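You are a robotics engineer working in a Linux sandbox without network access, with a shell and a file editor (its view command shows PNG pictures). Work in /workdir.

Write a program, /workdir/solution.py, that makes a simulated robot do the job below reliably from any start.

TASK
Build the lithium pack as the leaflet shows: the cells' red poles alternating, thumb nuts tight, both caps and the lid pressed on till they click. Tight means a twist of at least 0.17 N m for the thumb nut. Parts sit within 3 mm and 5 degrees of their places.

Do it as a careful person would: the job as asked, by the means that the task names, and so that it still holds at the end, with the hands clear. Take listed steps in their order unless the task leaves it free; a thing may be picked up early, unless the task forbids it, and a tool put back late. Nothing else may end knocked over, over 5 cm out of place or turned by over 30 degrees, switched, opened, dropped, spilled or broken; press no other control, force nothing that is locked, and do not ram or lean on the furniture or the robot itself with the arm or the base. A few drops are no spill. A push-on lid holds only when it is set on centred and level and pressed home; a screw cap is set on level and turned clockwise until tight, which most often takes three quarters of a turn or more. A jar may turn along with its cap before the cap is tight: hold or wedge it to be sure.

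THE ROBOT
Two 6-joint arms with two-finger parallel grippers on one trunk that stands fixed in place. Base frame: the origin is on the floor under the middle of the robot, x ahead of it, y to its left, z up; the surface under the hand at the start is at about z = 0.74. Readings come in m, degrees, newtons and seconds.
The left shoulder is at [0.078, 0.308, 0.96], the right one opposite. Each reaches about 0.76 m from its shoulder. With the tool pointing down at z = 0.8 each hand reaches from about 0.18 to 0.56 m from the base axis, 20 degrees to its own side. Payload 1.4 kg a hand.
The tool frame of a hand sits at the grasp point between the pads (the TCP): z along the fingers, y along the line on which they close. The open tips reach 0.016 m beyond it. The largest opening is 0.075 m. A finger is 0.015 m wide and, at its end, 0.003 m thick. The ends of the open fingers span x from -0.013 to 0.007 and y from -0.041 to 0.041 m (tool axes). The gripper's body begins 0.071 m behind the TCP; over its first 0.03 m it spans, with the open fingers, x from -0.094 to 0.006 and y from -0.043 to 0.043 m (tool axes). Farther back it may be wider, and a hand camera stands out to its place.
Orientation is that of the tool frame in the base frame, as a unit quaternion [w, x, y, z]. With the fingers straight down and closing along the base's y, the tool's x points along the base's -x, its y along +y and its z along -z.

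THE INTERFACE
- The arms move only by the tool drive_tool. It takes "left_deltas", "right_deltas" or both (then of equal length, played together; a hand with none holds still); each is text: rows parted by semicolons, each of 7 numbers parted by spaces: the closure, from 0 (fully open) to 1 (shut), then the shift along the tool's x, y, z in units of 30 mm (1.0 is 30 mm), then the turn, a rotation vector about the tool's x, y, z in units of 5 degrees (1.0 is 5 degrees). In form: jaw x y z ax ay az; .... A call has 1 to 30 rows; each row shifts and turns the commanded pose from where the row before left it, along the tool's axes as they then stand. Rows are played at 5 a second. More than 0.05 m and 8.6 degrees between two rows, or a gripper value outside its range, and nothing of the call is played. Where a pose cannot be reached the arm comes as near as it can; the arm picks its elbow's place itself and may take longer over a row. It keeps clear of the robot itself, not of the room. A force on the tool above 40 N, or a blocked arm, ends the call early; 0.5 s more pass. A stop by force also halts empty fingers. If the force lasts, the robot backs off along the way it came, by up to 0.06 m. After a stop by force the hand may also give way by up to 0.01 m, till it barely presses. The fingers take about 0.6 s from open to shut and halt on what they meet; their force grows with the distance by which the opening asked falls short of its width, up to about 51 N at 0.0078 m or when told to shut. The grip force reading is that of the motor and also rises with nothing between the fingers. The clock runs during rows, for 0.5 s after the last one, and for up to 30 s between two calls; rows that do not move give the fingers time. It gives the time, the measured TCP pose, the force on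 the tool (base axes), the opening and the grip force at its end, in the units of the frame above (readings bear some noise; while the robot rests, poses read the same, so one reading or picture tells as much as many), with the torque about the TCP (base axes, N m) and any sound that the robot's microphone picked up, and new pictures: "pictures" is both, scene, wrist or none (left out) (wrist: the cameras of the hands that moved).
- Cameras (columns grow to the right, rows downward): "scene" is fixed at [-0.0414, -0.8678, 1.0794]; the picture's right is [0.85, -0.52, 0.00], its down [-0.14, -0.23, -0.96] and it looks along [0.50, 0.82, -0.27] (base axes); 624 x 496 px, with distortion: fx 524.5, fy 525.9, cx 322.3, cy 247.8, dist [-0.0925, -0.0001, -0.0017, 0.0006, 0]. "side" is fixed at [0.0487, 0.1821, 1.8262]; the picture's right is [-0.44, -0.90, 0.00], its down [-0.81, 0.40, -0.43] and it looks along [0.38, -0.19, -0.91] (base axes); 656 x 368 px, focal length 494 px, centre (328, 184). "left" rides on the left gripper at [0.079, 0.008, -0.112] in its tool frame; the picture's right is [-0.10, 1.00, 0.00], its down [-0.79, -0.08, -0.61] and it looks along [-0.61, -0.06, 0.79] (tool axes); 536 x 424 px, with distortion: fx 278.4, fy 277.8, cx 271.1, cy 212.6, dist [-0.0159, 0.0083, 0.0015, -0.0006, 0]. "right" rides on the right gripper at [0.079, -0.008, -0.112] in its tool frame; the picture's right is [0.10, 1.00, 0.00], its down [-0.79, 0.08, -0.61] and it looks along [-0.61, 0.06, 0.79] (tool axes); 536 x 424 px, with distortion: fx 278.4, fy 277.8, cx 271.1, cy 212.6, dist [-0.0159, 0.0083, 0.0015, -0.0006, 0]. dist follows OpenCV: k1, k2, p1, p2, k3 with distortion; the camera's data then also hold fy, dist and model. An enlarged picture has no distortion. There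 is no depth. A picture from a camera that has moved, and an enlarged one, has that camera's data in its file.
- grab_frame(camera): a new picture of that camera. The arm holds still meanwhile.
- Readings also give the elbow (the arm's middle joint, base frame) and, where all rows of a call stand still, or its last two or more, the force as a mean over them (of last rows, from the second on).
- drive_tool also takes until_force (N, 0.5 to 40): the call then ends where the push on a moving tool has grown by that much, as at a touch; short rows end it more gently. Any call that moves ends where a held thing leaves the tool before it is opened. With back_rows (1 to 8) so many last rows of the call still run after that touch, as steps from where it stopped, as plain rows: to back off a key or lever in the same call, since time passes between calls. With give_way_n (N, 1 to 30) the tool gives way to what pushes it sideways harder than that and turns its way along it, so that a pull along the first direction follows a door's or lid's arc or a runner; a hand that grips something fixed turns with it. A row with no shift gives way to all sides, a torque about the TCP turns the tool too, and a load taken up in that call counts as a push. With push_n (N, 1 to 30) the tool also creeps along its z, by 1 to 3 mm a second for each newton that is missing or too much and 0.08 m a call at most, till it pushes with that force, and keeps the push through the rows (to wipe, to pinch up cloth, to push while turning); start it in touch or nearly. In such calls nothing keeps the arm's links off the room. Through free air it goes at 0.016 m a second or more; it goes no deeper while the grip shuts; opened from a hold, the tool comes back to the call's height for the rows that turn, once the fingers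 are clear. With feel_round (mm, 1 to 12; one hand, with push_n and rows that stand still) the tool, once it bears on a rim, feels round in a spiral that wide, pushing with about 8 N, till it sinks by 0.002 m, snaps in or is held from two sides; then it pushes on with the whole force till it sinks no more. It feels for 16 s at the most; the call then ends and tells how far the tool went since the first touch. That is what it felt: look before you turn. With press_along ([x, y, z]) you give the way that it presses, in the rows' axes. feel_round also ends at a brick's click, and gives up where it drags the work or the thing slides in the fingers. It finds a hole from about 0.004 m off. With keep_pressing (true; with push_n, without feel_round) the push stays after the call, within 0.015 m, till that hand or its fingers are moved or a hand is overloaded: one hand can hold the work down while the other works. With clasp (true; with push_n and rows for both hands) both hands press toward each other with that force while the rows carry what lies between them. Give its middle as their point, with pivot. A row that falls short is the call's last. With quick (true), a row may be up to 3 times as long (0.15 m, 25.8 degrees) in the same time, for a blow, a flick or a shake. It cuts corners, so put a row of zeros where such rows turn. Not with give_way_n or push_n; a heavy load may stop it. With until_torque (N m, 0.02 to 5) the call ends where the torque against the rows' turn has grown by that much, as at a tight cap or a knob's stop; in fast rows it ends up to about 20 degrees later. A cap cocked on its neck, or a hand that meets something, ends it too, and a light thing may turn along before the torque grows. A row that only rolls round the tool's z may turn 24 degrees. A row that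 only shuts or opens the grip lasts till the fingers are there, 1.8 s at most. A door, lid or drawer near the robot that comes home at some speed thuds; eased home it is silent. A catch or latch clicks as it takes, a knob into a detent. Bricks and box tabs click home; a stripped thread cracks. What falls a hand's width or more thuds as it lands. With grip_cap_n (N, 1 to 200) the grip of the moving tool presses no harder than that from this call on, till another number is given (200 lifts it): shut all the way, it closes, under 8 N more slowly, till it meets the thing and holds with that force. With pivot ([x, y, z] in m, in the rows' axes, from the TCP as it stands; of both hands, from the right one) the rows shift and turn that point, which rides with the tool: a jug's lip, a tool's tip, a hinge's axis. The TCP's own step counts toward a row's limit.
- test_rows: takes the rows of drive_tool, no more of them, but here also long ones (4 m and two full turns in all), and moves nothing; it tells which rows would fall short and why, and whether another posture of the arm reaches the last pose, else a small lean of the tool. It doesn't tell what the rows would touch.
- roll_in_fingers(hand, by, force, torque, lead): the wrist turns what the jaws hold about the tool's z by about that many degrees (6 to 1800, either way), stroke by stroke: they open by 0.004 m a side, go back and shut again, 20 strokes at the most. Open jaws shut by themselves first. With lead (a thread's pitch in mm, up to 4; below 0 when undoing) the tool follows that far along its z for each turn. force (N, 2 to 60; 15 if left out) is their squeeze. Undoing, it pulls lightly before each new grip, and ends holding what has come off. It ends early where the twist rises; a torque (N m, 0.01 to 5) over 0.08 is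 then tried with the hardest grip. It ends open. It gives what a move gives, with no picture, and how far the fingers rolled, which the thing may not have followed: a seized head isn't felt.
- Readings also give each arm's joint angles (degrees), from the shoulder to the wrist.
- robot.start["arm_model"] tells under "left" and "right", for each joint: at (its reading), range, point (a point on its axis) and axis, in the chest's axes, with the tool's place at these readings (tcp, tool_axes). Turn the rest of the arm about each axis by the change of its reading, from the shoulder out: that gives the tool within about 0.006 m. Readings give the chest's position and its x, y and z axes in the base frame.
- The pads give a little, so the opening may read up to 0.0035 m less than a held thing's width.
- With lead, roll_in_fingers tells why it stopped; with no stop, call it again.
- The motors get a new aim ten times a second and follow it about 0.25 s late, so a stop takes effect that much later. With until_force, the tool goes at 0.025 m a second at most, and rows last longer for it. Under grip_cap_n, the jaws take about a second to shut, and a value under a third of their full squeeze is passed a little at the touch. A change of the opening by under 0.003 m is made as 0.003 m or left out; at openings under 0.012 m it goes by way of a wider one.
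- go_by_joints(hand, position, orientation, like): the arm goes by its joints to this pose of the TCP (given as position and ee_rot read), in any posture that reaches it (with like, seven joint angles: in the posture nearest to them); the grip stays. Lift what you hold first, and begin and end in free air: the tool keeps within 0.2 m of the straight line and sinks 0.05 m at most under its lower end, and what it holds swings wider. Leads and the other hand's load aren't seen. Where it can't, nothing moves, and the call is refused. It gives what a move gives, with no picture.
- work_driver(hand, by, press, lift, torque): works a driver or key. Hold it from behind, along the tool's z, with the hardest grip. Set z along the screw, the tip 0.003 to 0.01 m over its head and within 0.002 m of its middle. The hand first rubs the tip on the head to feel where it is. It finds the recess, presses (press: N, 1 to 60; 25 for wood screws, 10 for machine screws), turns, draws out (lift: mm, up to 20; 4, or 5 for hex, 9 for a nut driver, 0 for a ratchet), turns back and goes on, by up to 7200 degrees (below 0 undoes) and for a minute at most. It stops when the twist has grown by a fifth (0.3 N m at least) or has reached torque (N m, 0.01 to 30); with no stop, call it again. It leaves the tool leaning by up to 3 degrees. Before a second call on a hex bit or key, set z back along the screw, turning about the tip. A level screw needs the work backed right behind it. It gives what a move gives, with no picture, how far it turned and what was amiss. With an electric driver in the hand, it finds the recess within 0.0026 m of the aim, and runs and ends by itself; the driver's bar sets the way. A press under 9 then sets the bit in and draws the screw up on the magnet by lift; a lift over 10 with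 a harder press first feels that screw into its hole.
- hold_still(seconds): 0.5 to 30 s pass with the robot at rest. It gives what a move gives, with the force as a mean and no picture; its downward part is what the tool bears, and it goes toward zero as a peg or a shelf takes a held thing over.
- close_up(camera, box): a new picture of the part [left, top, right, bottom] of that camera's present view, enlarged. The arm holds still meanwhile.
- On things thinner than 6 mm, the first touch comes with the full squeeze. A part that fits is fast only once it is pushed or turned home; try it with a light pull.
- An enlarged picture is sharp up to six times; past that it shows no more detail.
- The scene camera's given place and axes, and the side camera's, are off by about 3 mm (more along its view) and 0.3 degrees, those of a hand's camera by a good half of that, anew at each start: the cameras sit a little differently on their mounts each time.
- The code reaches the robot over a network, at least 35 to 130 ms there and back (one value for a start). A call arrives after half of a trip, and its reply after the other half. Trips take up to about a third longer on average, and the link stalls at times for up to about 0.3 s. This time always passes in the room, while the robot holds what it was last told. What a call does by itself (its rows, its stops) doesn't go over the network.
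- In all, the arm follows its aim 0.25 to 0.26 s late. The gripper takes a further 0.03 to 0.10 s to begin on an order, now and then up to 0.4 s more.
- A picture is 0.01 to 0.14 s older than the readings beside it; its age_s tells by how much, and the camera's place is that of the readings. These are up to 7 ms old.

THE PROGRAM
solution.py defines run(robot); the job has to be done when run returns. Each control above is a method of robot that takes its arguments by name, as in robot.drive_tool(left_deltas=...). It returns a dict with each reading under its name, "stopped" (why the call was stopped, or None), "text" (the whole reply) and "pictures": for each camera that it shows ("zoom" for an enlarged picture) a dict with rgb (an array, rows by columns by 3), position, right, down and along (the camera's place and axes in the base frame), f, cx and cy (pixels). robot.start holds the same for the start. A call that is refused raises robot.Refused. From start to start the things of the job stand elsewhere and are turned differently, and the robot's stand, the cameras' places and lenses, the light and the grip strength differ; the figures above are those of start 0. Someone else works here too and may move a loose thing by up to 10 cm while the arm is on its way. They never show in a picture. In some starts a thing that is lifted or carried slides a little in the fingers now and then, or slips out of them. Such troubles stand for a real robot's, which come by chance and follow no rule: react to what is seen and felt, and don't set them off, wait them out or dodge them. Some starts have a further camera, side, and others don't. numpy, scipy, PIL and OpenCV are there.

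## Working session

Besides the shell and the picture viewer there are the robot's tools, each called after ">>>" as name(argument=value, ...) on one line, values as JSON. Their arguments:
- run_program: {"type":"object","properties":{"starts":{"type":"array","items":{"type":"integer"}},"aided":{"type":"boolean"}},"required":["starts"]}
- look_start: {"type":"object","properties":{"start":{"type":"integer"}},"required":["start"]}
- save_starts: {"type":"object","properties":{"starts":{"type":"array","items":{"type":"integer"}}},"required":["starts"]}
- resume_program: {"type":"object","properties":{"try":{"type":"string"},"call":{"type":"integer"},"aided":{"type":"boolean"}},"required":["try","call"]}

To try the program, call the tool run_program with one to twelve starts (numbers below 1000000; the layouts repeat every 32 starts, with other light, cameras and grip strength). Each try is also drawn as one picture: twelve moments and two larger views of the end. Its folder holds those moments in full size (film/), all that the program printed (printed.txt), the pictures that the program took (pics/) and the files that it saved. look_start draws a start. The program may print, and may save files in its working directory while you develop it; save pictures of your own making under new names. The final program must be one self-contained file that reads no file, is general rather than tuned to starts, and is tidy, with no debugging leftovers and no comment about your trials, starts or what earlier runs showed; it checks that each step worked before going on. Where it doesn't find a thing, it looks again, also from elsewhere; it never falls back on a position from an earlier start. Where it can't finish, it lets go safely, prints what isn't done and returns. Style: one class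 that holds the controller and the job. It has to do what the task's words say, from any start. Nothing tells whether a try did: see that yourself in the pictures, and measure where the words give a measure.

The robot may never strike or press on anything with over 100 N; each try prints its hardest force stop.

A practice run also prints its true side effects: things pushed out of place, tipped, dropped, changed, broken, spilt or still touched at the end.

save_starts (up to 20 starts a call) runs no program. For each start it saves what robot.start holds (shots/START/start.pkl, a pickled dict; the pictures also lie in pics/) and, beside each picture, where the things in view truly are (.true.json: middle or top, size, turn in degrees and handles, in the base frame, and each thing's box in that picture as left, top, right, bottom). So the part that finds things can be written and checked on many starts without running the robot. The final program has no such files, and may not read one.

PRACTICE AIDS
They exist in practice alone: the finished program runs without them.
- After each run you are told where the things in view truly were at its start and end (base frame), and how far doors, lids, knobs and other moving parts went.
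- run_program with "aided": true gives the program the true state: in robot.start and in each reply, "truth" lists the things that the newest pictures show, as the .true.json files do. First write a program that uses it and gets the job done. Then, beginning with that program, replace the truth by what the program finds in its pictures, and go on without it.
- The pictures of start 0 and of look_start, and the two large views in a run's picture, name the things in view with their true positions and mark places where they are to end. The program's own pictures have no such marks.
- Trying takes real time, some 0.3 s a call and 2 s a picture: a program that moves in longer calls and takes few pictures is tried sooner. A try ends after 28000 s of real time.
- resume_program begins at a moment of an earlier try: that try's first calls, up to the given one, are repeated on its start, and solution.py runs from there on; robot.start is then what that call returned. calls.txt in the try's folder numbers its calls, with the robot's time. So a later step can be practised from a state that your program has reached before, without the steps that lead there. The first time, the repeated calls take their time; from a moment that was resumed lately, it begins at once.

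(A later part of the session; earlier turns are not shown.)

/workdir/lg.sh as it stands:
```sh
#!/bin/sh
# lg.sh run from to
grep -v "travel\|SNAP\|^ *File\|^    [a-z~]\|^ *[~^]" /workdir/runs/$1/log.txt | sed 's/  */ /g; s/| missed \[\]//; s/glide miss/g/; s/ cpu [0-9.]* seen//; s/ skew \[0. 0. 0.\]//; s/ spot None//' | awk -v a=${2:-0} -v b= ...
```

```bash
cd /workdir; cat src/75_plan.py; cat devrun.py; cat dev_solution.py; cat tmp/slides.txt | head -50
```

```text
    # ------------------------------------------------------------ planning

    def ease(self, hand, kind, poses, seated=False):
        """The cost of each turn and grasp on a kind at each pose; infinite where the arm cannot lift it there."""
        grip, screwing = GRIPS[kind], kind == "nut" and seated
        tools, balls = poses[..., None, None, :, :] @ grip.turns[:, None] @ grip.poses, hand_balls(opening_for(kind, grip.widths.max()))
        tilts, costs = np.arccos(np.clip(-tools[..., 2, 2], -1, 1)) / DEG, np.full(tools.shape[:-2], np.inf)
        fair = (tilts < (5 if screwing else 62)) & (grip.hinged == (lies_flat(poses) & (kind == "cell"))[..., None, None])
        fair[fair] = (tools[fair][:, 2] @ np.c_[balls[:, :3], np.ones(len(balls))].T - balls[:, 3]).min(1) > TABLE
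        if fair.any():
            tools = tools[fair]
            outward = (tools[:, :3, 3] - hand.base) * [1, 1, 0]
            tools = rigid(outward * (4 + grip.weight / 2) * MM / norm(outward, axis=1)[:, None]) @ tools
            poses = [tools, raised(tools, grip.rise if seated else grip.bite + LIFT)]
            joints = self.reach(hand, np.array(poses + [tools @ planar(0, 0, 0, turn * DEG) for turn in (-45, 45) * screwing]))
            spare, stretch = leeway(joints).min(0), np.maximum(0, -joints[..., 2].min(0) / (15 * DEG) - 2.4)
            effort = (tilts[fair] / 20)**4 + 3 * stretch**2 if seated else (tilts[fair] / 30)**2 + stretch**2
            costs[fair] = np.where(spare > 2 * DEG, effort + 2 * np.maximum(0, 1 - spare / (12 * DEG)), np.inf)
        return costs + grip.costs

    def options(self, hand, thing, pose, seated=False, skew=np.eye(4), skip=(), extra=()):
        """Like ease, for one pose, and with what stands round it.  A grasp that was tried there before costs more."""
        grip, costs = GRIPS[thing.kind], self.ease(hand, thing.kind, pose @ skew, seated)
        costs[:, grip.hanging & (seated or twist(skew).any())] = np.inf
        for width in set(grip.widths):
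            turn, grasp = np.nonzero(np.isfinite(costs) & (grip.widths == width))
            if len(turn):
                tools = pose @ skew @ grip.turns[turn] @ grip.poses[grasp]
                gaps = self.room(hand, tools, hand_balls(opening_for(thing.kind, width, skew)), (thing, *skip), extra)
                sight = self.clearance(tools, SIGHT, (thing, *skip), extra)
                tries = sum(abs((tools - tool) * [1, 1, 1, 25]).max((1, 2)) < 0.3 for tool in self.tried)
                costs[turn, grasp] += np.where(gaps > (0 if seated else 2 * MM),
                                               3 * np.maximum(0, 1 - gaps / 0.008) + 8 * (sight < 0) + 2 * tries, np.inf)
        return costs

    def takes(self, thing, skip=(), extra=()):
        """Each hand's costs of taking a thing, with the least skew that brings it into reach."""
        grip = GRIPS[thing.kind]
        if thing.parent in self.hands:
            return [np.where((hand is thing.parent) & (np.arange(len(grip.poses)) == thing.grasp), 0, np.inf)[None] for hand in self.hands], np.eye(4)
        found = []
        for skew in grip.skews if thing.parent is None and thing.pose[2, 2] > 0.9 else grip.skews[:1]:
            costs = [self.options(hand, thing, self.world(thing), thing.parent is self.case, skew, skip, extra) for hand in self.hands]
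            found.append((np.min(costs) + 20 * norm(twist(skew)[3:] * [2, 2, 1]), costs, skew))
            if np.isfinite(found[0][0]):
                break
        return min(found, key=lambda option: option[0])[1:]

    def goal(self, seat):
        """A seat's pose in the case; small parts go where the cells' studs really are."""
        if seat.kind not in SMALL:
            return seat.pose
        studs = np.vstack([apply(other.part.pose, STUDS) for other in self.seats if other.kind == "cell"])
        holes = apply(seat.pose, np.outer((-0.025, 0.025) if seat.kind == "bar" else (0,), X))
        studs = studs[norm(holes[:, None] - studs, axis=2).argmin(1)]
        x, y, _ = studs[-1] - studs[0]
        return planar(*studs.mean(0)[:2], seat.pose[2, 3], np.arctan2(y, x))

    @staticmethod
    def transfer(hand, thing, takes, puts, spot=None, skew=np.eye(4)):
        """The cheapest way of carrying a thing in one grasp, from the costs of taking and of putting it."""
        grip, costs = GRIPS[thing.kind], takes.min(0) + puts.min(0)
        grasp = costs.argmin()
        take, put = (grip.turns[end[:, grasp].argmin()] @ grip.poses[grasp] for end in (takes, puts))
        return Record(cost=costs[grasp], hand=hand, thing=thing, spot=spot, skew=skew, grasp=grasp, take=take, put=put)

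    def on_table(self, kind, poses):
        middle, edges = footprint(kind, poses)
        return ((middle - abs(edges).sum(-1) > self.table[0]) & (middle + abs(edges).sum(-1) < self.table[1])).all(-1)

    def free_spots(self, thing, keep_off):
        """Poses for a thing on the bare table; for one that is not upright, in all its rests."""
        grip, dice = GRIPS[thing.kind], self.dice
        rests = grip.rests[:1 if self.world(thing)[2, 2] > 0.9 else None]
        spots = planar(*dice.uniform(*self.table, (20000, 2)).T, TABLE, dice.uniform(-np.pi, np.pi, 20000)) @ dice.choice(rests, 20000)
        spots = spots[self.on_table(thing.kind, spots)]
        for kind, pose, margin in [*keep_off, *((t.kind, self.world(t), 0.065 if t is self.case else 0.022) for t in self.others(thing))]:
            spots = spots[apart(thing.kind, spots, kind, pose) > margin]
        return spots[:30000 * len(rests) // len(grip.turns) // len(grip.poses)]

    def uprising(self, cell):
        """A move that hinges a flat cell up on its bottom edge, which may slide along.  The tool turns with it as far as it can."""
        grip, start, angles = GRIPS["cell"], cell.pose, np.linspace(0, 86, 12) * DEG
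        along, moves = start[:3, 2] * [1, 1, 0], []
        edge, turns = rigid(start[:3, 3] - 0.018 * Z), np.outer(angles, np.cross(along, Z))
        for hand, slide in product(self.hands, (0, 0.02, 0.04, 0.06, 0.09, 0.13)):
            poses = rigid(np.outer(np.minimum(angles / 0.8, 1), slide * along)) @ edge @ rigid(turn=turns) @ inv(edge) @ start
            crowding = sum(apart("cell", poses[-1], other.kind, self.world(other)) < 0.003 for other in self.others(cell))
            studs, costs = apply(poses, 0.11 * Z[None])[:, 0], self.options(hand, cell, start)[0]
            for grasp, share in product(np.flatnonzero(np.isfinite(costs)), (1, 0.85, 0.7, 0.55)):
                tools = rigid(studs, share * turns) @ rigid(-studs[0]) @ start @ grip.poses[grasp]
                if leeway(self.reach(hand, tools)).min() > 0 and self.room(hand, tools, hand_balls(WIDEST), [cell]).min() > 0:
                    moves.append(Record(cost=costs[grasp] + RELAY + 20 * (crowding + 1 - share + abs(slide - 0.02)), hand=hand, thing=cell,
                                        spot=poses[-1], skew=np.eye(4), grasp=grasp, take=grip.poses[grasp], tools=tools))
        return min(moves, key=by_cost, default=Record(cost=np.inf))

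    def relay(self, thing, onward=None, keep_off=()):
        """A transfer to a free spot from which the thing can be taken on, at the onward costs by hand and grasp.

        A thing that is toppled or far off may need further relays."""
        if thing.kind == "cell" and lies_flat(self.world(thing)):
            return self.uprising(thing)
        grip, start, spots = GRIPS[thing.kind], self.world(thing), self.free_spots(thing, keep_off)
        onward = [costs.min(0) for costs in onward] if onward else [np.where(grip.poses[:, 2, 2] < -0.8, 0, np.inf)] * 2
        takes, skew = self.takes(thing)
        if np.isinf(takes).all() or not len(spots):
            return Record(cost=np.inf)

        def cheapest(theres, ends):
            return np.min([(there + end).min(-1) for there, end in zip(theres, ends)], 0)

        easy = [self.ease(hand, thing.kind, spots).min(1) for hand in self.hands]
        for _ in range(2):
            further = 2 * RELAY + cheapest(easy, onward)[:, None]
            onward = [np.minimum(end, (there + further).min(0)) for there, end in zip(easy, onward)]
        detour, moves = RELAY + 8 * norm(spots[:, :3, 3] - start[:3, 3], axis=1), []
        costs = cheapest(easy, [take.min(0) for take in takes]) + cheapest(easy, onward) + detour
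        for k in costs.argsort()[:min(12, np.isfinite(costs).sum())]:
            there = [self.options(hand, thing, spots[k]) for hand in self.hands]
            moves.append(min((self.transfer(hand, thing, *ends, spots[k], skew) for hand, *ends in zip(self.hands, takes, there)), key=by_cost))
            moves[-1].cost += cheapest([costs.min(0) for costs in there], onward) + detour[k]
        return min(moves, key=by_cost, default=Record(cost=np.inf))

    def plan_shove(self, thing):
        """A push with the shut fingertips that brings a thing out into the open.  It swings away from the line of the push."""
        start, dice, balls = self.world(thing), self.dice, hand_balls(0)
        middle, edges = footprint(thing.kind, start)
        sides = edges.T[np.argsort(-norm(edges, axis=0))[:2]]
        out, along = np.moveaxis(dice.choice([sides, -sides, sides[::-1], -sides[::-1]], 4000), 1, 0)
        aside, slant, length, yaw, tilt = dice.uniform((-0.8, -0.5, 0.03, -np.pi, -0.3), (0.8, 0.5, 0.13, np.pi, 0.7), (4000, 5)).T[..., None]
        lines = planar(*(middle + out + aside * along).T[..., None], TABLE + 0.006, np.arctan2(-out[:, 1:], -out[:, :1]) + slant)
        ahead, abeam = (inv(lines) @ np.r_[middle, 0, 1]).T[:2, 0, :, None]
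        ways, lever, bearing = length * np.linspace(0, 1, 7), np.hypot(ahead, abeam), np.arctan2(abeam, ahead)
        swings = 2 * np.arctan(np.tan(bearing / 2) * np.exp(ways * lever / (lever**2 + 0.3 * np.square(edges).sum()))) - bearing
        poses = lines @ planar(ways, 0, 0, swings) @ inv(lines) @ start
        tools = lines @ planar(ways * (1 + 0.02 / length) - 0.014, 0, 0, yaw + 0 * ways) @ rigid(turn=-tilt[..., None] * Y) @ DOWN @ rigid(-0.016 * Z)
        gaps = np.array([apart(thing.kind, poses, other.kind, self.world(other)) for other in self.others(thing)])
        fair = (gaps >= np.minimum(0.01, gaps[..., :1] - MM)).all((0, 2)) & self.on_table(thing.kind, poses[:, -1]) & (abs(swings[:, -1]) < 1)
        tops = apply(poses[:, -1], BOUNDS[thing.kind][1:] * Z)[:, 0]
        costs = 40 * abs(tops[:, 0] - 0.42) - 30 * np.minimum(gaps[..., -1], 0.09).min(0) + dice.uniform(0, 2, 4000)
        moves = []
        for k, hand in product(np.flatnonzero(fair)[costs[fair].argsort()], self.hands):
            way = np.r_[raised(tools[k, :1], 0.04), tools[k]]
            if (len(moves) < 40 and leeway(self.reach(hand, way)).min() > 3 * DEG and self.room(hand, way[:2], balls).min() > 2 * MM
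                    and self.room(hand, way, balls, [thing]).min() > 2 * MM):
                ends = [min(12, *(self.options(either, thing, pose).min() for either in self.hands)) for pose in poses[k, [4, 6]]]
                moves.append(Record(cost=costs[k] + np.mean(ends), hand=hand, thing=thing, spot=poses[k, -1], tools=inv(start) @ tools[k]))
        return min(moves, key=by_cost, default=Record(cost=np.inf))

    def plan_roll(self, lid):
        """A stroke of the shut fingertips on a tipped lid's upper wall, which rolls it back onto its rim."""
        spot, balls, moves = lid.pose @ planar(0, -0.0535), hand_balls(0), []
        if spot[0, 3] < self.table[0, 0] + 0.02 or any(apart("lid", spot, t.kind, t.pose) < -0.02 for t in self.others(lid) if not t.parent):
            return Record(cost=np.inf)
        poses = lid.pose @ rigid(turn=np.outer(np.r_[0, 0:57:7, 56, 56] * DEG, X))
        pressed = np.outer(np.r_[-8, 14:23, -55, -65] * MM, Z)
        for hand, along, yaw, tilt in product(self.hands, (0, -0.05, 0.05), np.arange(12) * 30 * DEG, (0, 0.35, 0.7)):
            tips = poses @ rigid((along, 0.022, 0.107) - pressed)
            tools = rigid(tips[:, :3, 3], yaw * Z) @ rigid(turn=-tilt * Y) @ DOWN @ rigid(-0.016 * Z)
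            beside = lid.pose @ rigid(np.maximum(pressed, 0)) @ inv(poses) @ tools
            if (leeway(self.reach(hand, tools)).min() > 5 * DEG and self.room(hand, tools, balls, [lid]).min() > 5 * MM
                    and self.clearance(beside, balls[balls[:, 2] < -0.02]).min() > 0):
                moves.append(Record(cost=3 * tilt + 20 * abs(along) + self.dice.uniform(), hand=hand, thing=lid, spot=spot,
                                    tools=inv(lid.pose) @ tools))
        return min(moves, key=by_cost, default=Record(cost=np.inf))

    def loose(self, kind=None):
        return [t for t in self.others() if t.kind in GRIPS and t is not self.case and kind in (None, t.kind)
                and not any(seat.part is t and seat.done for seat in self.seats)]

    def hinders(self, other, part):
        """Whether there would be more grasps on a part without another thing."""
        return np.isfinite(self.takes(part, [other])[0]).any(1).sum() > np.isfinite(self.takes(part)[0]).any(1).sum()

    def make_way(self, other, part):
        """A transfer that takes another thing well away from a part and from the arm's way to it."""
        start = self.world(part)
        inward = min(((hand.base - start[:3, 3]) * [1, 1, 0] for hand in self.hands), key=norm)
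        for margin in np.multiply((1, 0.7, 0.45), 0.055 + BOUNDS[other.kind][1, 2]):
            move = self.relay(other, keep_off=[(part.kind, rigid(share * inward) @ start, margin) for share in (0, 0.15, 0.3)])
            if np.isfinite(move.cost):
                break
        return move

    def plan(self, seat):
        """The next transfer towards filling a seat: straight to it, by way of the table, or of a thing that is in the way.

        A part that lies on the pack goes first."""
        astray = [part for part in self.loose(seat.kind) if apart(part.kind, self.world(part), "case", self.case.pose) < -5 * MM]
        parts = [seat.part] if seat.part else astray or self.loose(seat.kind)
        if not parts:
            return None
        puts = [self.options(hand, parts[0], self.case.pose @ self.goal(seat), True) for hand in self.hands]
        moves = [self.transfer(hand, part, self.options(hand, part, self.world(part), part.parent is self.case), put)
                 for part in parts for hand, put in zip(self.hands, puts)]
        if seat.part:
            return min((move for move in moves if np.isfinite(move.cost)), key=by_cost, default=None)
        if min(map(by_cost, moves)) > RELAY + 5:
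            moves += [self.relay(part, puts) for part in parts]
        for part, other in product(parts, self.loose()):
            if np.isinf(min(map(by_cost, moves))) and other.parent is None and other is not part and self.hinders(other, part):
                moves.append(self.make_way(other, part))
        best = min(moves, key=by_cost)
        return best if np.isfinite(best.cost) else None

    def convenience(self, poses, margin):
        """What it costs to build the pack with the case at each of these poses, or by a margin farther off."""
        total, radii, left = 0, np.arange(0.15, 0.72, 0.0075), self.hands[0]
        for kind in dict.fromkeys(seat.kind for seat in self.seats if not seat.done):
            seats, yaws = [seat for seat in self.seats if seat.kind == kind], np.arange(0, 360 / len(GRIPS[kind].turns), 7.5) * DEG
            grid = planar(left.base[0] + radii[:, None], left.base[1], TABLE + seats[0].pose[2, 3], yaws + 0 * radii[:, None])
            table = np.minimum([self.ease(left, kind, row, True).min((1, 2)) for row in grid], 100)
            far = [np.mean([np.isinf(self.ease(hand, kind, self.world(part))).all() for part in self.loose(kind)] or [0]) for hand in self.hands]
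            for seat in seats:
                goals, costs = poses @ seat.pose, []
                for hand, share in zip(self.hands, far):
                    x, y = (goals[:, :2, 3] - hand.base[:2]).T
                    rows = np.minimum(np.searchsorted(radii, np.hypot(x, y) + margin), len(radii) - 1)
                    columns = (heading(goals) - np.arctan2(y, x)) // (7.5 * DEG) + [[0], [1]]
                    costs.append(table[rows, columns.astype(int) % len(yaws)].max(0) + RELAY * share)
                total += np.min(costs, 0) * (not seat.done)
        return total

    def plan_case(self):
        """A slide of the case to where the hands reach all its seats, with what stands in its way; None if it may stay."""
        start, shares = self.case.pose, np.linspace(0, 1, 9)
        steps = np.array(list(product(np.arange(-14, 5) * 0.015, np.arange(-20, 21) * 0.015, np.arange(-12, 13) * 7.5 * DEG)))
        poses = planar(*(start[:2, 3] + steps[:, :2]).T, start[2, 3], heading(start) + steps[:, 2])
        fitting = self.on_table("case", poses) & steps.any(1)
        steps, poses = steps[fitting], poses[fitting]
        stay, *costs = self.convenience(np.r_[[start], poses], np.r_[0.002, np.full(len(poses), 0.010)])
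        costs = np.array(costs) + 2 * RELAY + 60 * norm(steps[:, :2], axis=1) + 6 * abs(steps[:, 2])
        ways = np.array([start[0, 3], start[1, 3], heading(start)]) + steps[:, None] * shares[:, None]
        ways = planar(ways[..., 0], ways[..., 1], start[2, 3], ways[..., 2])
        standing = [thing for thing in self.others(self.case) if thing.parent is None]
        gaps = np.array([apart("case", ways, thing.kind, thing.pose) for thing in standing])
        blocking = (gaps[..., 1:] < np.minimum(0.015, gaps[..., :1] - MM)).any(2) | (gaps[..., -1] < np.minimum(0.025, gaps[..., 0] - MM))
        costs += np.array([{"rack": 1000, "lid": 2 * RELAY}.get(thing.kind, RELAY) for thing in standing]) @ blocking
        takes = [self.options(hand, self.case, start) for hand in self.hands]
        for k in costs.argsort()[:min(200, (costs < stay).sum())]:
            along = [take + self.ease(hand, "case", ways[k]).max(0) for hand, take in zip(self.hands, takes)]
            move = min((self.transfer(hand, self.case, both, both, ways[k]) for hand, both in zip(self.hands, along)), key=by_cost)
            if np.isfinite(move.cost):
                move.blockers = [thing for thing, blocks in zip(standing, blocking[:, k]) if blocks]
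                return move
        return None
"""development wrapper: logs, overlays, snapshots"""
import os; os.environ['OPENBLAS_NUM_THREADS']='1'
import sys, pickle, json, time, traceback, functools
import numpy as np, cv2
cv2.setNumThreads(1)
import pack
from pack import *
np.set_printoptions(precision=1,suppress=True,linewidth=200)
U=np.repeat([MM,DEG],3)
class Proxy:
    def __init__(s,robot,n=0):
        s.r=robot; s.n=n; s.start=robot.start; s.Refused=robot.Refused; s.t=robot.start.get('time',0); s.f=open('log.txt','a'); s.depth=0; s.last=None
    def log(s,*a):
        print(f'{s.n:4d} {s.t:6.1f}','  '*s.depth,*a,file=s.f,flush=True)
    def __getattr__(s,name):
        fn=getattr(s.r,name)
        def call(**k):
            s.n+=1
            r=fn(**k); s.t=r.get('time',s.t); s.last=r
            txt=[l for l in r.get('text','').split('\n') if l and not l.startswith(('time','left_','right_','chest','left joints allow','right joints allow','stop'))]
            if name not in('grab_frame','close_up') and (txt or r.get('stopped')): s.log('!',name,{a:b for a,b in k.items() if 'deltas' not in a},str(r.get('stopped')).split(';')[0],txt)
            return r
        return call
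def brief(a):
    if isinstance(a,list): return '+'.join(map(brief,a))
    if isinstance(a,Record):
        if hasattr(a,'name'): return a.name
        if hasattr(a,'tools') and not hasattr(a,'take'): return f'[{a.hand.name} {a.thing.name} cost {a.cost:.1f}]'
        if hasattr(a,'take'): return f'[{a.hand.name} {a.thing.name} tilt {np.degrees(np.arcsin(-a.take[2,0])):.0f} g{a.grasp} cost {a.cost:.1f} skew {twist(a.skew)[3:]/DEG} spot {None if a.spot is None else np.round(a.spot.reshape(-1,4,4)[-1,:2,3],3).tolist()}]'
    if isinstance(a,(int,float,str)): return f'{a:.4g}' if isinstance(a,float) else str(a)
    return ''
def traced(name):
    def f(s,*a,**k):
        if not s.robot: return getattr(PackBuilder,name)(s,*a,**k)
        s.robot.log(name,*[brief(x) for x in a]); s.robot.depth+=1
        try: return getattr(PackBuilder,name)(s,*a,**k)
        except RuntimeError as e:
            if not getattr(e,'told',0): s.robot.log('TROUBLE',e); e.told=1
            raise
        finally: s.robot.depth-=1
    return f
def overlay(b,view,scale=1.5):
    img=cv2.resize(view.raw,None,fx=scale,fy=scale,interpolation=cv2.INTER_CUBIC).copy()
    for t in b.others():
        pose=inv(view.hand.camera)@b.world(t)
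        if pose[2,3]<0.02 or pose[2,3]>0.45: continue
        m=b.marks(view,t,pose,1)
        if m is None: continue
        px=(project(view.lens,apply(pose,m.points))+0.5)*scale-0.5
        col=(0,255,0) if t in view.seen else (255,0,255)
        for (x,y),s in zip(px,m.sharp):
            cv2.circle(img,(int(round(x*16)),int(round(y*16))),10 if s else 4,col if s else (0,200,255),-1,cv2.LINE_AA,4)
    return img
SHAPES={}
class Dev(PackBuilder):
    draw=True
    keep=True
    def __getstate__(s): return {k:v for k,v in s.__dict__.items() if k not in('robot','shapes','skins')}
    def __setstate__(s,d):
        s.__dict__.update(d); s.robot=None
        if not SHAPES: SHAPES.update(shapes={kind: assemble(solids) for kind, solids in SOLIDS.items()},skins={kind: skin(solids) for kind, solids in SOLIDS.items()})
        s.__dict__.update(SHAPES)
    def develop(s,hand,p):
        if s.keep and s.robot:
            os.makedirs('looks',exist_ok=True); q=dict(p); q['rgb']=cv2.imencode('.png',p['rgb'])[1]
            pickle.dump((s,hand,q),open(f'looks/{s.robot.n:04d}.pkl','wb'))
        return super().develop(hand,p)
    def snap(s,tag):
        pickle.dump(s,open(f'state_{s.robot.n}.pkl','wb')); s.robot.log('SNAP',tag)
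    def fill(s,seat):
        s.snap(seat.name); return traced('fill')(s,seat)
    def bring_case(s):
        s.snap('case'); return traced('bring_case')(s)
    def insert(s,move,seat):
        s.pending=(move,seat); s.snap('insert'); s.pending=None; return traced('insert')(s,move,seat)
    def fasten(s,hand,seat):
        s.pending=(hand,seat); s.snap('fasten'); s.pending=None; return traced('fasten')(s,hand,seat)
    def look(s,hand,*a,**k):
        t0=time.process_time(); v=super().look(hand,*a,**k)
        held=hand.held
        s.robot.log('look',hand.name,'cpu %.1f'%(time.process_time()-t0),'seen',' '.join(t.name.replace(' ','') for t in v.seen),'| missed',[t.name for t in s.things if t.misses or not t.known],
                    ('in hand %s'%(twist(held.pose@inv(s.turn_of(held))@GRIPS[held.kind].poses[held.grasp])/U) if held else ''))
        if s.draw:
            os.makedirs('ov',exist_ok=True); cv2.imwrite(f'ov/{s.robot.n:04d}.jpg',overlay(s,v)[:int(330*1.5),:,::-1])
        return v
    def glide(s,hand,pose,*a,**k):
        r=super().glide(hand,pose,*a,**k)
        p=hand.held.pose if hand.held else np.eye(4)
        s.robot.log('glide miss',(hand.pose@p-pose@p)[:3,3]/MM,twist(inv(pose)@hand.pose)[3:]/DEG,'F',np.array(r[hand.name+'_force']),'z %.1f'%((hand.pose@p)[2,3]/MM-740))
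        return r
    def set_jaws(s,hand,o):
        r=super().set_jaws(hand,o); s.robot.log('jaws %.1f -> %.1f'%(o/MM,hand.opening/MM),r[hand.name+'_gripper_force']); return r
    def withdraw(s,hand,t):
        traced('withdraw')(s,hand,t)
    def swing(s,hand,nut,tool,sense,*a,**k):
        j=hand.joints[5]; r=super().swing(hand,nut,tool,sense,*a,**k)
        s.robot.log('swing %.0f'%((hand.joints[5]-j)/DEG),'Mz',r[hand.name+'_moment'][2],'nut',(inv(s.case.pose)@s.world(nut))[:3,3]/MM); return r
    def inspect(s,seat):
        o=PackBuilder.offset(s,seat,seat.part); super().inspect(seat); s.robot.log('INSPECT',seat.name,np.r_[o[:3,3]/MM,np.arccos(min(o[2,2],1))/DEG],seat.fast,seat.done)
    def offset(s,seat,part):
        o=super().offset(seat,part)
        if part.parent in s.hands: s.robot.log('LANDED',seat.kind,o[:3,3]/MM,'tilt %.1f'%(np.arccos(min(o[2,2],1))/DEG),'in' if o[2,3]<GRIPS[seat.kind].entry-0.0035 else 'RIM')
        return o
for name in 'plan_roll shove dislodge stand_up anchor forget recover survey search look_at take lift set_down slide_case line_up travel bear release make_room empty touch'.split():
    setattr(Dev,name,traced(name))
def start(robot,resume=None):
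    if resume:
        b=upgrade(pickle.load(open(resume,'rb'))); b.robot=Proxy(robot,int(resume.split('_')[-1][:-4]))
    else: b=Dev(Proxy(robot))
    return b
def guarded(b,fn):
    try: fn()
    except Exception:
        b.robot.log(traceback.format_exc()); print(traceback.format_exc()[-300:])
    b.snap('end')
def replay(run,n):
    """builder before look n of a run, and the view"""
    b,hand,p=pickle.load(open(f'/workdir/runs/{run}/looks/{n:04d}.pkl','rb')); p['rgb']=cv2.imdecode(p['rgb'],1)
    return upgrade(b),b.develop(hand,p)
def upgrade(b):
    b.__dict__.setdefault('tried',[])
    for t in b.things: t.__dict__.setdefault('lost',False); t.__dict__.setdefault('trace',None)
    for h in b.hands: h.__dict__.setdefault('adrift',False); h.__dict__.setdefault('posture',[0,5,0,95,76,90,0])
    return b
import sys; sys.path.insert(0,'/workdir')
import devrun
def run(robot):
    b=devrun.start(robot); devrun.guarded(b,b.build)
024_start0 840 [take r nut 18 t20] slide [-2.0, 0.0, -3.4, -0.0, -0.4, 0.0]
024_start5 827 [take r nut 18 t30] slide [2.4, -0.1, 0.4, 0.2, 0.1, -0.1]
024_start6 580 [take r nut 16 t20] slide [-0.6, -0.0, -2.4, 0.1, 0.4, -0.0]
024_start6 625 [take l nut 16 t0] slide [-1.9, -0.2, 5.4, 0.5, 0.0, -0.0]
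024_start7 441 [take r nut 14 t0] slide [3.1, -0.0, 3.9, -0.1, 1.1, -0.0]
028_start10 460 [insert r nut 18 t0] slide [1.5, -1.0, 0.5, -2.6, -10.5, 0.4]
028_start10 466 [insert r nut 18 t0] slide [0.0, 0.4, -0.4, 1.1, -1.0, -0.0]
028_start14 550 [take l nut 13 t0] slide [-0.1, 0.2, -2.5, -0.2, -0.1, 0.0]
028_start15 829 [take r nut 17 t30] slide [3.4, -0.1, 3.5, 0.2, 0.2, -0.1]
028_start9 1024 [take r nut 18 t0] slide [0.3, 0.0, -3.0, -0.0, 0.2, 0.0]
035_start19 993 [take r black cap 20 t0] slide [-0.4, -0.0, -2.5, 0.0, -0.0, 0.0]
035_start22 1278 [take l red cap 19 t10] slide [-2.5, -0.3, 2.8, 0.0, -0.2, -0.0]
036_start25 925 [take r nut 18 t0] slide [-0.3, -0.1, -2.3, 0.0, 0.2, -0.0]
036_start27 537 [take l nut 13 t0] slide [-0.9, 0.1, -3.3, -0.0, -0.5, 0.0]
039_start65 435 [take l nut 15 t0] slide [0.3, -0.1, 2.6, 0.0, 0.1, -0.0]
039_start65 784 [take r nut 16 t0] slide [-0.1, -0.0, 2.3, 0.0, -0.3, 0.0]
039_start67 727 [take r nut 18 t0] slide [0.4, 0.0, -3.6, -0.0, 0.3, 0.0]
039_start73 649 [take r nut 17 t0] slide [-1.4, -0.0, -3.6, 0.0, -0.6, 0.0]
039_start82 546 [take l nut 18 t0] slide [1.4, 0.0, -2.3, 0.0, 0.2, -0.0]
039_start82 755 [take r nut 16 t0] slide [0.1, -0.0, -2.9, 0.0, 0.3, -0.0]
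041_start135 496 [insert r nut 14 t0] slide [3.8, -1.0, -0.9, -3.1, -14.5, 0.8]
041_start135 523 [insert r nut 14 t0] slide [2.6, -2.3, 1.4, -2.2, -13.5, 0.6]
041_start135 551 [set_down r nut 14 t0] slide [-2.3, 0.2, 1.7, 0.6, 2.4, 0.0]
041_start153 966 [take r red cap 19 t0] slide [-0.5, -0.0, -3.9, 0.0, -0.0, 0.0]
041_start154 756 [insert r nut 14 t0] slide [-16.3, 1.3, 14.5, 4.8, 29.8, -3.4]
041_start157 665 [insert r nut 15 t0] slide [2.3, -0.1, 1.4, 0.4, -12.1, 0.3]
041_start157 671 [insert r nut 15 t0] slide [3.0, -0.7, -2.2, -0.5, -3.3, 0.0]
041_start157 688 [insert r nut 15 t0] slide [3.0, 0.4, 1.5, 3.2, -13.4, 0.1]
041_start157 692 [insert r nut 15 t0] slide [5.5, -1.1, -4.8, -1.1, -3.6, 0.1]
041_start158 755 [take r nut 18 t0] slide [0.7, -0.1, -2.8, 0.0, 0.3, -0.0]
```

```bash
cd /workdir; cat ed.py off.py; grep -n "def scatter" -A22 src/30_shapes.py src/40_picture.py src/10_head.py | head -80; ls runs | tail -40; ls runs/041_start154 runs/024_start0 runs/039_start65; df -h /workdir | tail -1
```

```text
"""tiny edit helper: sub(file, old, new); cut(file, first, last_exclusive, new)"""
def sub(f,old,new):
    p=f'/workdir/src/{f}.py'; s=open(p).read(); assert s.count(old)==1,(f,old,s.count(old)); open(p,'w').write(s.replace(old,new))
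def cut(f,a,b,new):
    p=f'/workdir/src/{f}.py'; s=open(p).read(); assert s.count(a)==1,(f,a,s.count(a)); i=s.index(a); j=s.index(b,i+1) if b else len(s)
    open(p,'w').write(s[:i]+new+s[j:])
"""offline helpers: run make_out on saved surveys, draw overlays"""
import os; os.environ['OPENBLAS_NUM_THREADS']='1'
import sys, pickle, json, time, glob, types
sys.path.insert(0,'/workdir')
import numpy as np, cv2, pack
from pack import *
from PIL import Image
KIND={'cell case':'case','lithium cell':'cell','air spacer':'spacer','bus bar':'bar','thumb nut':'nut'}
def truth(k):
    t=json.load(open(f'/workdir/shots/{k%32}/pics/000_scene.true.json'))
    return t
def load(path,cls=pack.PackBuilder):
    start,pics=pickle.load(open(path,'rb'))
    b=cls(types.SimpleNamespace(start=start))
    views=[]
    for name,p,op in pics:
        h=b.hands[name=='right']; h.opening=op
        views.append(b.develop(h,p))
    return b,views
def overlay(b,view,scale=1.5,prep=True,things=None):
    if prep: b.prepare(view)
    img=cv2.resize(view.raw,None,fx=scale,fy=scale,interpolation=cv2.INTER_CUBIC).copy()
    fingers=Record(name="fingers", kind="fingers", parent=view.hand, pose=np.eye(4), columns=None)
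    for t in (things or b.others())+[fingers]:
        pose=inv(view.hand.camera)@b.world(t)
        if pose[2,3]<0.02: continue
        m=b.marks(view,t,pose,1)
        if m is None: continue
        px=(project(view.lens,apply(pose,m.points))+0.5)*scale-0.5
        col=(0,255,0) if t in view.seen else (255,0,255)
        for (x,y),s in zip(px,m.sharp):
            cv2.circle(img,(int(round(x*16)),int(round(y*16))),10 if s else 4,col if s else (0,200,255),-1,cv2.LINE_AA,4)
    return img
def sheet(imgs,cols,path):
    h=max(i.shape[0] for i in imgs); w=max(i.shape[1] for i in imgs)
    rows=-(-len(imgs)//cols); out=np.zeros((rows*h,cols*w,3),np.uint8)
    for n,i in enumerate(imgs):
        out[n//cols*h:n//cols*h+i.shape[0],n%cols*w:n%cols*w+i.shape[1]]=i
    Image.fromarray(out).save(path)
def yaw(p): return np.degrees(np.arctan2(p[1,0],p[0,0]))
def report(b,k,verbose=True):
    T=truth(k)['things']; out=[]; worst=0
    for t in b.things:
        if not t.known: out.append(f'{t.name}:MISSING'); continue
        p=b.world(t); c=[x for x in T if KIND.get(x['name'])==t.kind]
        if not c: out.append(f'{t.name}:({p[0,3]:.3f},{p[1,3]:.3f},{yaw(p):.0f})'); continue
        x=min(c,key=lambda x:norm(np.array(x['centre'][:2])-p[:2,3])); d=(p[:2,3]-x['centre'][:2])*1000
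        per=180 if t.kind in('bar','spacer') else 360
        dy=0 if t.kind=='nut' else (yaw(p)-x['yaw']+per/2)%per-per/2
        if norm(d)>25: out.append(f'{t.name}:?({p[0,3]:.3f},{p[1,3]:.3f})')
        elif verbose or norm(d)>5 or abs(dy)>3: out.append(f'{t.name}:[{d[0]:.0f},{d[1]:.0f},{dy:.0f}]')
    return ' '.join(out)
def surveys():
    return sorted(glob.glob('/workdir/runs/*/survey.pkl'),key=lambda p:int(p.split('start')[1].split('/')[0]))
def number(path): return int(path.split('start')[1].split('/')[0])
def score(b,k):
    """errors after removing a common planar motion"""
    T=truth(k)['things']; pairs=[]; out=[]
    for t in b.things:
        if not t.known: out.append(f'NO:{t.name}'); continue
        p=b.world(t); c=[x for x in T if KIND.get(x['name'])==t.kind]
        if not c:
            if t.kind!='rack': out.append(f'{t.kind[0]}({p[0,3]:.2f},{p[1,3]:.2f})')
            continue
        x=min(c,key=lambda x:norm(np.array(x['centre'][:2])-p[:2,3]))
        if norm(p[:2,3]-x['centre'][:2])>0.035: out.append(f'{t.kind}?({p[0,3]:.2f},{p[1,3]:.2f})'); continue
        pairs.append((t,p,x))
    P=np.array([p[:2,3] for _,p,_ in pairs]); Q=np.array([x['centre'][:2] for _,_,x in pairs])
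    m=(P-Q).mean(0); a=P-P.mean(0); c=Q-Q.mean(0); th=np.arctan2((c[:,0]*a[:,1]-c[:,1]*a[:,0]).sum(),(a*c).sum())
    R=np.array([[np.cos(th),-np.sin(th)],[np.sin(th),np.cos(th)]]); e=norm(a-c@R.T,axis=1)*1000
    for (t,p,x),d in zip(pairs,e):
        per=180 if t.kind in('bar','spacer') else 360
        dy=0 if t.kind=='nut' else (yaw(p)-np.degrees(th)-x['yaw']+per/2)%per-per/2
        if d>6 or abs(dy)>3: out.append(f'{t.name}[{d:.0f}mm,{dy:.0f}deg]')
    return f'{k}: n={len(pairs)} bias({m[0]*1000:.0f},{m[1]*1000:.0f},{np.degrees(th):.1f}) rms {np.sqrt((e**2).mean()):.1f} '+' '.join(out)+f' table {np.round(b.table,3).tolist()}'
src/10_head.py:69:def scatter(*sigmas):
src/10_head.py-70-    """A covariance from six standard deviations, in mm and degrees."""
src/10_head.py-71-    return np.diag(np.square(np.array(sigmas) * np.repeat([MM, DEG], 3)))
src/10_head.py-72-
src/10_head.py-73-
src/10_head.py-74-def own_axes(pose, spread):
src/10_head.py-75-    """Turns a covariance from the room's axes to those of a pose."""
src/10_head.py-76-    axes = np.kron(np.eye(2), pose[:3, :3])
src/10_head.py-77-    return axes.T @ spread @ axes
src/10_head.py-78-
src/10_head.py-79-
src/10_head.py-80-# ---------------------------------------------------------------- the arm
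src/10_head.py-81-
src/10_head.py-82-DOWN = rigid(turn=np.pi * Y)
src/10_head.py-83-LINKS = [((0, 0, 0), Z), ((0.02, 0, 0), Y), ((0, 0, 0.264), Y), ((0.245, 0, 0.06), Y),
src/10_head.py-84-         ((0, 0, -0.074), X), ((0, 0, 0), Z)]
src/10_head.py-85-AXES = np.array([axis for _, axis in LINKS])
src/10_head.py-86-FLANGE = DOWN @ rigid((0.044, 0, 0.1663))
src/10_head.py-87-LIMITS = np.array([[-140, -80, -62, -178, -80, -118], [140, 118, 85, -2, 80, 118]]) * DEG
src/10_head.py-88-FARTHEST_AIMS = np.array([[-143, -83, -70, -178, -83, -117.7], [143, 118, 88, -2, 83, 117.7]]) * DEG
src/10_head.py-89-STIFFNESS = np.array([80, 75, 70, 15, 11, 11])
src/10_head.py-90-
src/10_head.py-91-
036_start30
036_start31
037_start29
038_start30
039_start65
039_start66
039_start67
039_start68
039_start70
039_start73
039_start75
039_start76
039_start80
039_start82
039_start86
039_start93
040_start100
040_start104
040_start105
040_start106
040_start107
040_start109
040_start111
040_start113
040_start115
040_start116
040_start117
040_start119
041_start128
041_start133
041_start135
041_start142
041_start152
041_start153
041_start154
041_start155
041_start156
041_start157
041_start158
041_start159
runs/024_start0:
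calls.txt
film
film.png
log.txt
looks
ov
pics
printed.txt
solution.py
state_100.pkl
state_1001.pkl
state_111.pkl
state_119.pkl
state_124.pkl
state_148.pkl
state_160.pkl
state_176.pkl
state_181.pkl
state_192.pkl
state_202.pkl
state_207.pkl
state_221.pkl
state_242.pkl
state_247.pkl
state_268.pkl
state_28.pkl
state_280.pkl
state_295.pkl
state_300.pkl
state_324.pkl
state_336.pkl
state_345.pkl
state_350.pkl
state_360.pkl
state_366.pkl
state_371.pkl
state_382.pkl
state_401.pkl
state_406.pkl
state_416.pkl
state_423.pkl
state_428.pkl
state_439.pkl
state_449.pkl
state_46.pkl
state_495.pkl
state_505.pkl
state_526.pkl
state_571.pkl
state_583.pkl
state_590.pkl
state_639.pkl
state_651.pkl
state_660.pkl
state_67.pkl
state_711.pkl
state_730.pkl
state_742.pkl
state_748.pkl
state_79.pkl
state_800.pkl
state_819.pkl
state_822.pkl
state_829.pkl
state_847.pkl
state_858.pkl
state_874.pkl
state_921.pkl
state_932.pkl
state_939.pkl
state_944.pkl
state_947.pkl
state_95.pkl
state_958.pkl
state_970.pkl
state_975.pkl
state_985.pkl
state_993.pkl

runs/039_start65:
calls.txt
film
film.png
log.txt
looks
ov
pics
printed.txt
solution.py
state_101.pkl
state_1048.pkl
state_1095.pkl
state_111.pkl
state_1114.pkl
state_118.pkl
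state_1182.pkl
state_1196.pkl
state_1201.pkl
state_123.pkl
state_1242.pkl
state_1302.pkl
state_134.pkl
state_155.pkl
state_160.pkl
state_172.pkl
state_182.pkl
state_187.pkl
state_207.pkl
state_221.pkl
state_230.pkl
state_235.pkl
state_246.pkl
state_262.pkl
state_267.pkl
state_279.pkl
state_28.pkl
state_294.pkl
state_299.pkl
state_311.pkl
state_331.pkl
state_336.pkl
state_348.pkl
state_355.pkl
state_39.pkl
state_405.pkl
state_424.pkl
state_435.pkl
state_441.pkl
state_45.pkl
state_493.pkl
state_50.pkl
state_513.pkl
state_525.pkl
state_534.pkl
state_587.pkl
state_61.pkl
state_610.pkl
state_628.pkl
state_635.pkl
state_67.pkl
state_676.pkl
state_688.pkl
state_696.pkl
state_72.pkl
state_750.pkl
state_784.pkl
state_794.pkl
state_801.pkl
state_807.pkl
state_82.pkl
state_875.pkl
state_889.pkl
state_917.pkl
state_96.pkl
state_982.pkl

runs/041_start154:
calls.txt
film
film.png
log.txt
looks
ov
pics
printed.txt
solution.py
state_1003.pkl
state_1026.pkl
state_1048.pkl
state_105.pkl
state_1071.pkl
state_1092.pkl
state_1111.pkl
state_1133.pkl
state_1158.pkl
state_1178.pkl
state_118.pkl
state_1199.pkl
state_1220.pkl
state_126.pkl
state_131.pkl
state_142.pkl
state_151.pkl
state_156.pkl
state_168.pkl
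state_182.pkl
state_187.pkl
state_200.pkl
state_226.pkl
state_231.pkl
state_241.pkl
state_252.pkl
state_257.pkl
state_267.pkl
state_275.pkl
state_28.pkl
state_280.pkl
state_292.pkl
state_314.pkl
state_319.pkl
state_336.pkl
state_343.pkl
state_348.pkl
state_358.pkl
state_365.pkl
state_370.pkl
state_383.pkl
state_392.pkl
state_397.pkl
state_410.pkl
state_436.pkl
state_484.pkl
state_498.pkl
state_507.pkl
state_557.pkl
state_573.pkl
state_582.pkl
state_633.pkl
state_643.pkl
state_653.pkl
state_702.pkl
state_717.pkl
state_726.pkl
state_730.pkl
state_744.pkl
state_771.pkl
state_778.pkl
state_782.pkl
state_790.pkl
state_807.pkl
state_833.pkl
state_853.pkl
state_86.pkl
state_873.pkl
state_896.pkl
state_918.pkl
state_938.pkl
state_959.pkl
state_978.pkl
/dev/vda        252G   25G   57G  31% /
```

```bash
cd /workdir; ./lg.sh 041_start154 735 800 200
```

```text
 735 1164.2 g [-1.4 1.1 -1.4] [-0.2 0.2 -0. ] F [3. 1.9 0.6] z 162.1
 736 1165.0 g [-1.3 1.1 -1.1] [-0.2 0.2 -0.1] F [-1.8 -1.3 -0.5] z 162.4
 737 1165.8 g [-0.9 1.3 -0. ] [-0.1 0.1 -0.2] F [-5.7 -4.2 -1.7] z 163.5
 738 1166.6 g [-0.2 1.2 -1.1] [ 0.1 -0.1 -0.2] F [-1.2 -0.3 -1.4] z 162.4
 739 1166.6 look right nut17 nut16 nut15 nut14 nut13 bar12 bar11 cell4 cell3 cell2 case0 | missed ['bar 10'] 
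 740 1168.0 g [0.3 0.2 1.1] [ 0.2 -0.2 -0.2] F [1.5 1. 0. ] z 149.5
 740 1168.0 line_up right nut 14 0.0012
 741 1168.0 look right nut17 nut16 nut14 nut13 bar12 bar11 spacer7 cell4 cell3 cell2 case0 | missed ['bar 10'] 
 742 1169.5 jaws 0.0 -> 20.2 53.9
 742 1169.5 lift right 0.021
 743 1170.6 g [ -1.2 -0.2 -18.7] [-0.3 0.8 -0.1] F [-8.5 -7.2 -9.2] z 118.3
 744 1170.6 look right nut17 nut16 nut14 nut13 bar12 bar11 cell4 cell3 cell2 case0 | missed ['bar 10'] in hand [ 0.3 0. 1.3 -0. 0.2 -0. ]
 744 1170.6 insert [right nut 14 tilt 0 g1 cost 0.0] nut at (25, 25)
 746 1172.1 look right nut18 nut17 nut16 nut15 nut14 bar12 bar11 spacer7 cell5 cell4 cell3 cell2 case0 | missed ['bar 10'] in hand [ 0.2 -0. 1.3 0. 0.1 -0. ]
 746 1172.1 line_up right case 0+nut 14 0.0006 
 746 1172.1 anchor right
 748 1174.4 g [-0.3 1.9 1.1] [-0.2 0. -0.2] F [-0.6 -1. 0.3] z 127.1
 749 1175.1 g [-1.3 0. -3.3] [-0.1 0.4 0.1] F [ 2. 1.6 -0.7] z 122.8
 750 1176.0 g [0.6 1.1 0.1] [ 0.1 -0.1 0.1] F [5. 6.3 0.1] z 126.2
 751 1176.8 g [-0.6 0.1 -1.3] [-0. 0.1 0.1] F [1.7 2.2 0.3] z 124.7
 752 1177.6 g [-0.7 0. -1.3] [-0. 0.1 0.1] F [ 1.1 0.8 -0.2] z 124.7
 753 1177.6 look right nut18 nut17 nut16 nut15 nut14 nut13 bar12 bar11 spacer7 cell5 cell4 cell3 cell2 case0 | missed ['bar 10'] in hand [ 0.2 0.1 1.2 -0. 0. 0. ]
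 754 1179.7 g [ 0.1 -0.8 8.8] [ 0. -0.2 -0.5] F [1.8 1.9 3. ] z 116.8
 754 1179.7 LANDED nut [0.7 0.4 4.8] tilt 0.2 RIM
 754 1179.7 touch nut 14 -0.002735
 755 1180.8 g [ 2.6 -0.2 0.6] [ 0.2 -0.1 -0.5] F [ 0.3 0.5 -1.1] z 130.9
 756 1180.8 look right nut18 nut17 nut16 nut15 nut14 nut13 bar12 bar11 spacer7 cell5 cell4 cell3 cell2 case0 | missed ['bar 10'] in hand [-16.3 1.3 14.5 4.8 29.8 -3.4]
 756 1180.8 line_up right case 0+nut 14 0.0006 
 757 1183.1 g [-3.1 -2.9 -0.8] [0. 0.7 0.1] F [-2. -1.1 -0.8] z 125.2
 758 1183.8 g [-2.2 -1.8 -0.3] [-0. 0.3 0.1] F [ 0. 0.9 -0.6] z 125.7
 759 1184.6 g [ 0.1 -0.8 0.5] [ 0. -0.2 0.1] F [ 0.5 1.1 -0.7] z 126.6
 760 1185.4 g [ 0.5 -0.5 0.5] [ 0. -0.3 0.1] F [-0.1 0.1 0.4] z 126.6
 761 1186.2 g [-0.2 -0.8 -0.4] [-0.1 0. -0. ] F [-1.7 -1.1 -0.4] z 125.6
 762 1186.2 look right nut18 nut16 nut15 nut14 nut13 bar11 bar10 cell4 cell3 cell2 rack1 case0  in hand [-15.8 0.5 14.2 2.3 28.8 -2.7]
 763 1187.5 g [-0.1 0.5 -1.3] [-0.3 0.1 0.1] F [-0.3 0.1 -1. ] z 124.7
 764 1187.5 look right nut18 nut16 nut15 nut14 nut13 bar11 bar10 cell4 cell3 cell2 rack1 case0  in hand [-15.7 0.2 14.3 1.4 28.2 -2.4]
 765 1188.7 g [-0.8 -0.6 -0.8] [-0.3 0.1 0.1] F [-0.2 0. -1.3] z 125.2
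 766 1189.7 g [0.2 0.3 0.5] [-0.1 0. -0. ] F [4.6 1.3 0.1] z 126.6
 767 1189.7 look right nut18 nut16 nut15 nut14 nut13 bar11 bar10 cell4 cell3 cell2 rack1 case0  in hand [-15.8 0. 14.7 0.6 27.8 -2.2]
 768 1191.0 g [0.3 0.3 0.6] [-0.1 -0.3 -0.1] F [ 1.6 0.4 -0.5] z 126.7
 769 1191.0 look right nut18 nut16 nut15 nut14 nut13 bar11 bar10 cell4 cell3 cell2 rack1 case0  in hand [-15.9 0. 15. 0.4 27.8 -2.1]
 770 1193.1 g [1.1 1.6 3.6] [ 0. -0.7 -0.1] F [ 0.6 -0.1 -0.2] z 111.7
 770 1193.1 LANDED nut [-2.3 0.2 -0.4] tilt 0.7 in
 771 1193.9 g [1.5 1.5 1.8] [ 0.2 -0.7 0.1] F [ 2.1 0.9 -0.5] z 110.9
 771 1193.9 fasten right nut at (25, 25)
 772 1198.6 swing -140 Mz 0.02 nut [ 24.5 25.7 112.8]
 772 1198.6 release right case 0
 772 1198.6 bear right 0
 774 1200.1 jaws 31.5 -> 31.0 0.0
 776 1208.9 swing 219 Mz -0.04 nut [ 24.8 25.5 112.7]
 776 1208.9 line_up right nut 14 0.0015
 777 1208.9 look right nut17 nut16 nut15 bar12 bar11 spacer9 spacer8 spacer7 cell5 cell4 cell3 cell2 case0 | missed ['bar 10', 'nut 14'] 
 778 1208.9 look right nut17 nut16 nut15 bar12 bar11 spacer9 spacer8 spacer7 cell5 cell4 cell3 cell2 case0 | missed ['bar 10', 'nut 14'] 
 778 1208.9 TROUBLE the nut is not where it should be
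 778 1208.9 recover
 778 1208.9 search 
 778 1208.9 fill nut at (25, 25)
 778 1208.9 INSPECT nut at (25, 25) [-1. 1. 0.7 0. ] False False
 778 1208.9 take [right nut 14 tilt 0 g1 cost 1.0]
 779 1210.7 jaws 31.5 -> 31.0 0.0
 781 1213.5 look right nut18 nut17 nut16 bar12 bar11 spacer7 cell5 cell4 cell3 cell2 rack1 case0 | missed ['bar 10', 'nut 14'] 
 782 1213.5 look right nut18 nut17 nut16 bar12 bar11 spacer7 cell5 cell4 cell3 cell2 rack1 case0 | missed ['bar 10', 'nut 14'] 
 782 1213.5 TROUBLE the nut is not where it should be
 782 1213.5 recover
 782 1213.5 search 
 782 1213.5 fill nut at (25, 25)
 782 1213.5 INSPECT nut at (25, 25) [-1. 1. 0.7 0. ] False False
 782 1213.5 take [right nut 14 tilt 0 g1 cost 3.1]
 783 1215.4 jaws 31.5 -> 31.0 0.0
 785 1219.4 look right blackcap20 nut18 nut17 nut16 nut15 nut13 bar12 bar11 spacer8 spacer7 cell5 cell4 cell3 cell2 rack1 case0 | missed ['bar 10', 'nut 14'] 
 786 1219.4 look right blackcap20 nut18 nut17 nut16 nut15 nut13 bar12 bar11 spacer8 spacer7 cell5 cell4 cell3 cell2 rack1 case0 | missed ['bar 10', 'nut 14'] 
 786 1219.4 forget nut 14
 786 1219.4 TROUBLE the nut is not where it should be
 786 1219.4 recover
 786 1219.4 search nut 14
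 786 1219.4 look_at 
 788 1226.3 jaws 75.0 -> 74.9 0.1
 790 1226.3 forget nut 14
 790 1226.3 look right nut18 nut17 nut16 nut15 nut13 bar12 bar11 spacer8 spacer7 cell5 cell4 cell3 cell2 rack1 case0 nut14 | missed ['bar 10'] 
 790 1226.3 fill nut at (25, 25)
 790 1226.3 bring_case
 790 1226.3 dislodge nut at (25, 25)
 790 1226.3 forget nut 14
 790 1226.3 forget nut 18
 790 1226.3 search nut 13+nut 14+nut 15+nut 16+nut 17+nut 18
 790 1226.3 look_at 
 792 1232.2 jaws 75.0 -> 74.9 0.0
 794 1232.2 forget nut 14
 795 1232.2 forget nut 18
 795 1232.2 look right nut17 nut16 nut13 bar12 bar11 spacer7 cell5 cell4 cell3 cell2 rack1 case0 nut14 nut18 | missed ['bar 10'] 
 795 1232.2 shove [left nut 14 cost 2.9]
 797 1242.7 jaws 0.0 -> 0.0 37.1
 799 1247.7 look left redcap19 nut14 | missed ['bar 10'] 
 800 1249.6 g [1.4 0.5 2.4] [-0.1 -0. 0. ] F [-5. 0.3 0.8] z 23.1
 800 1249.6 forget nut 14
```

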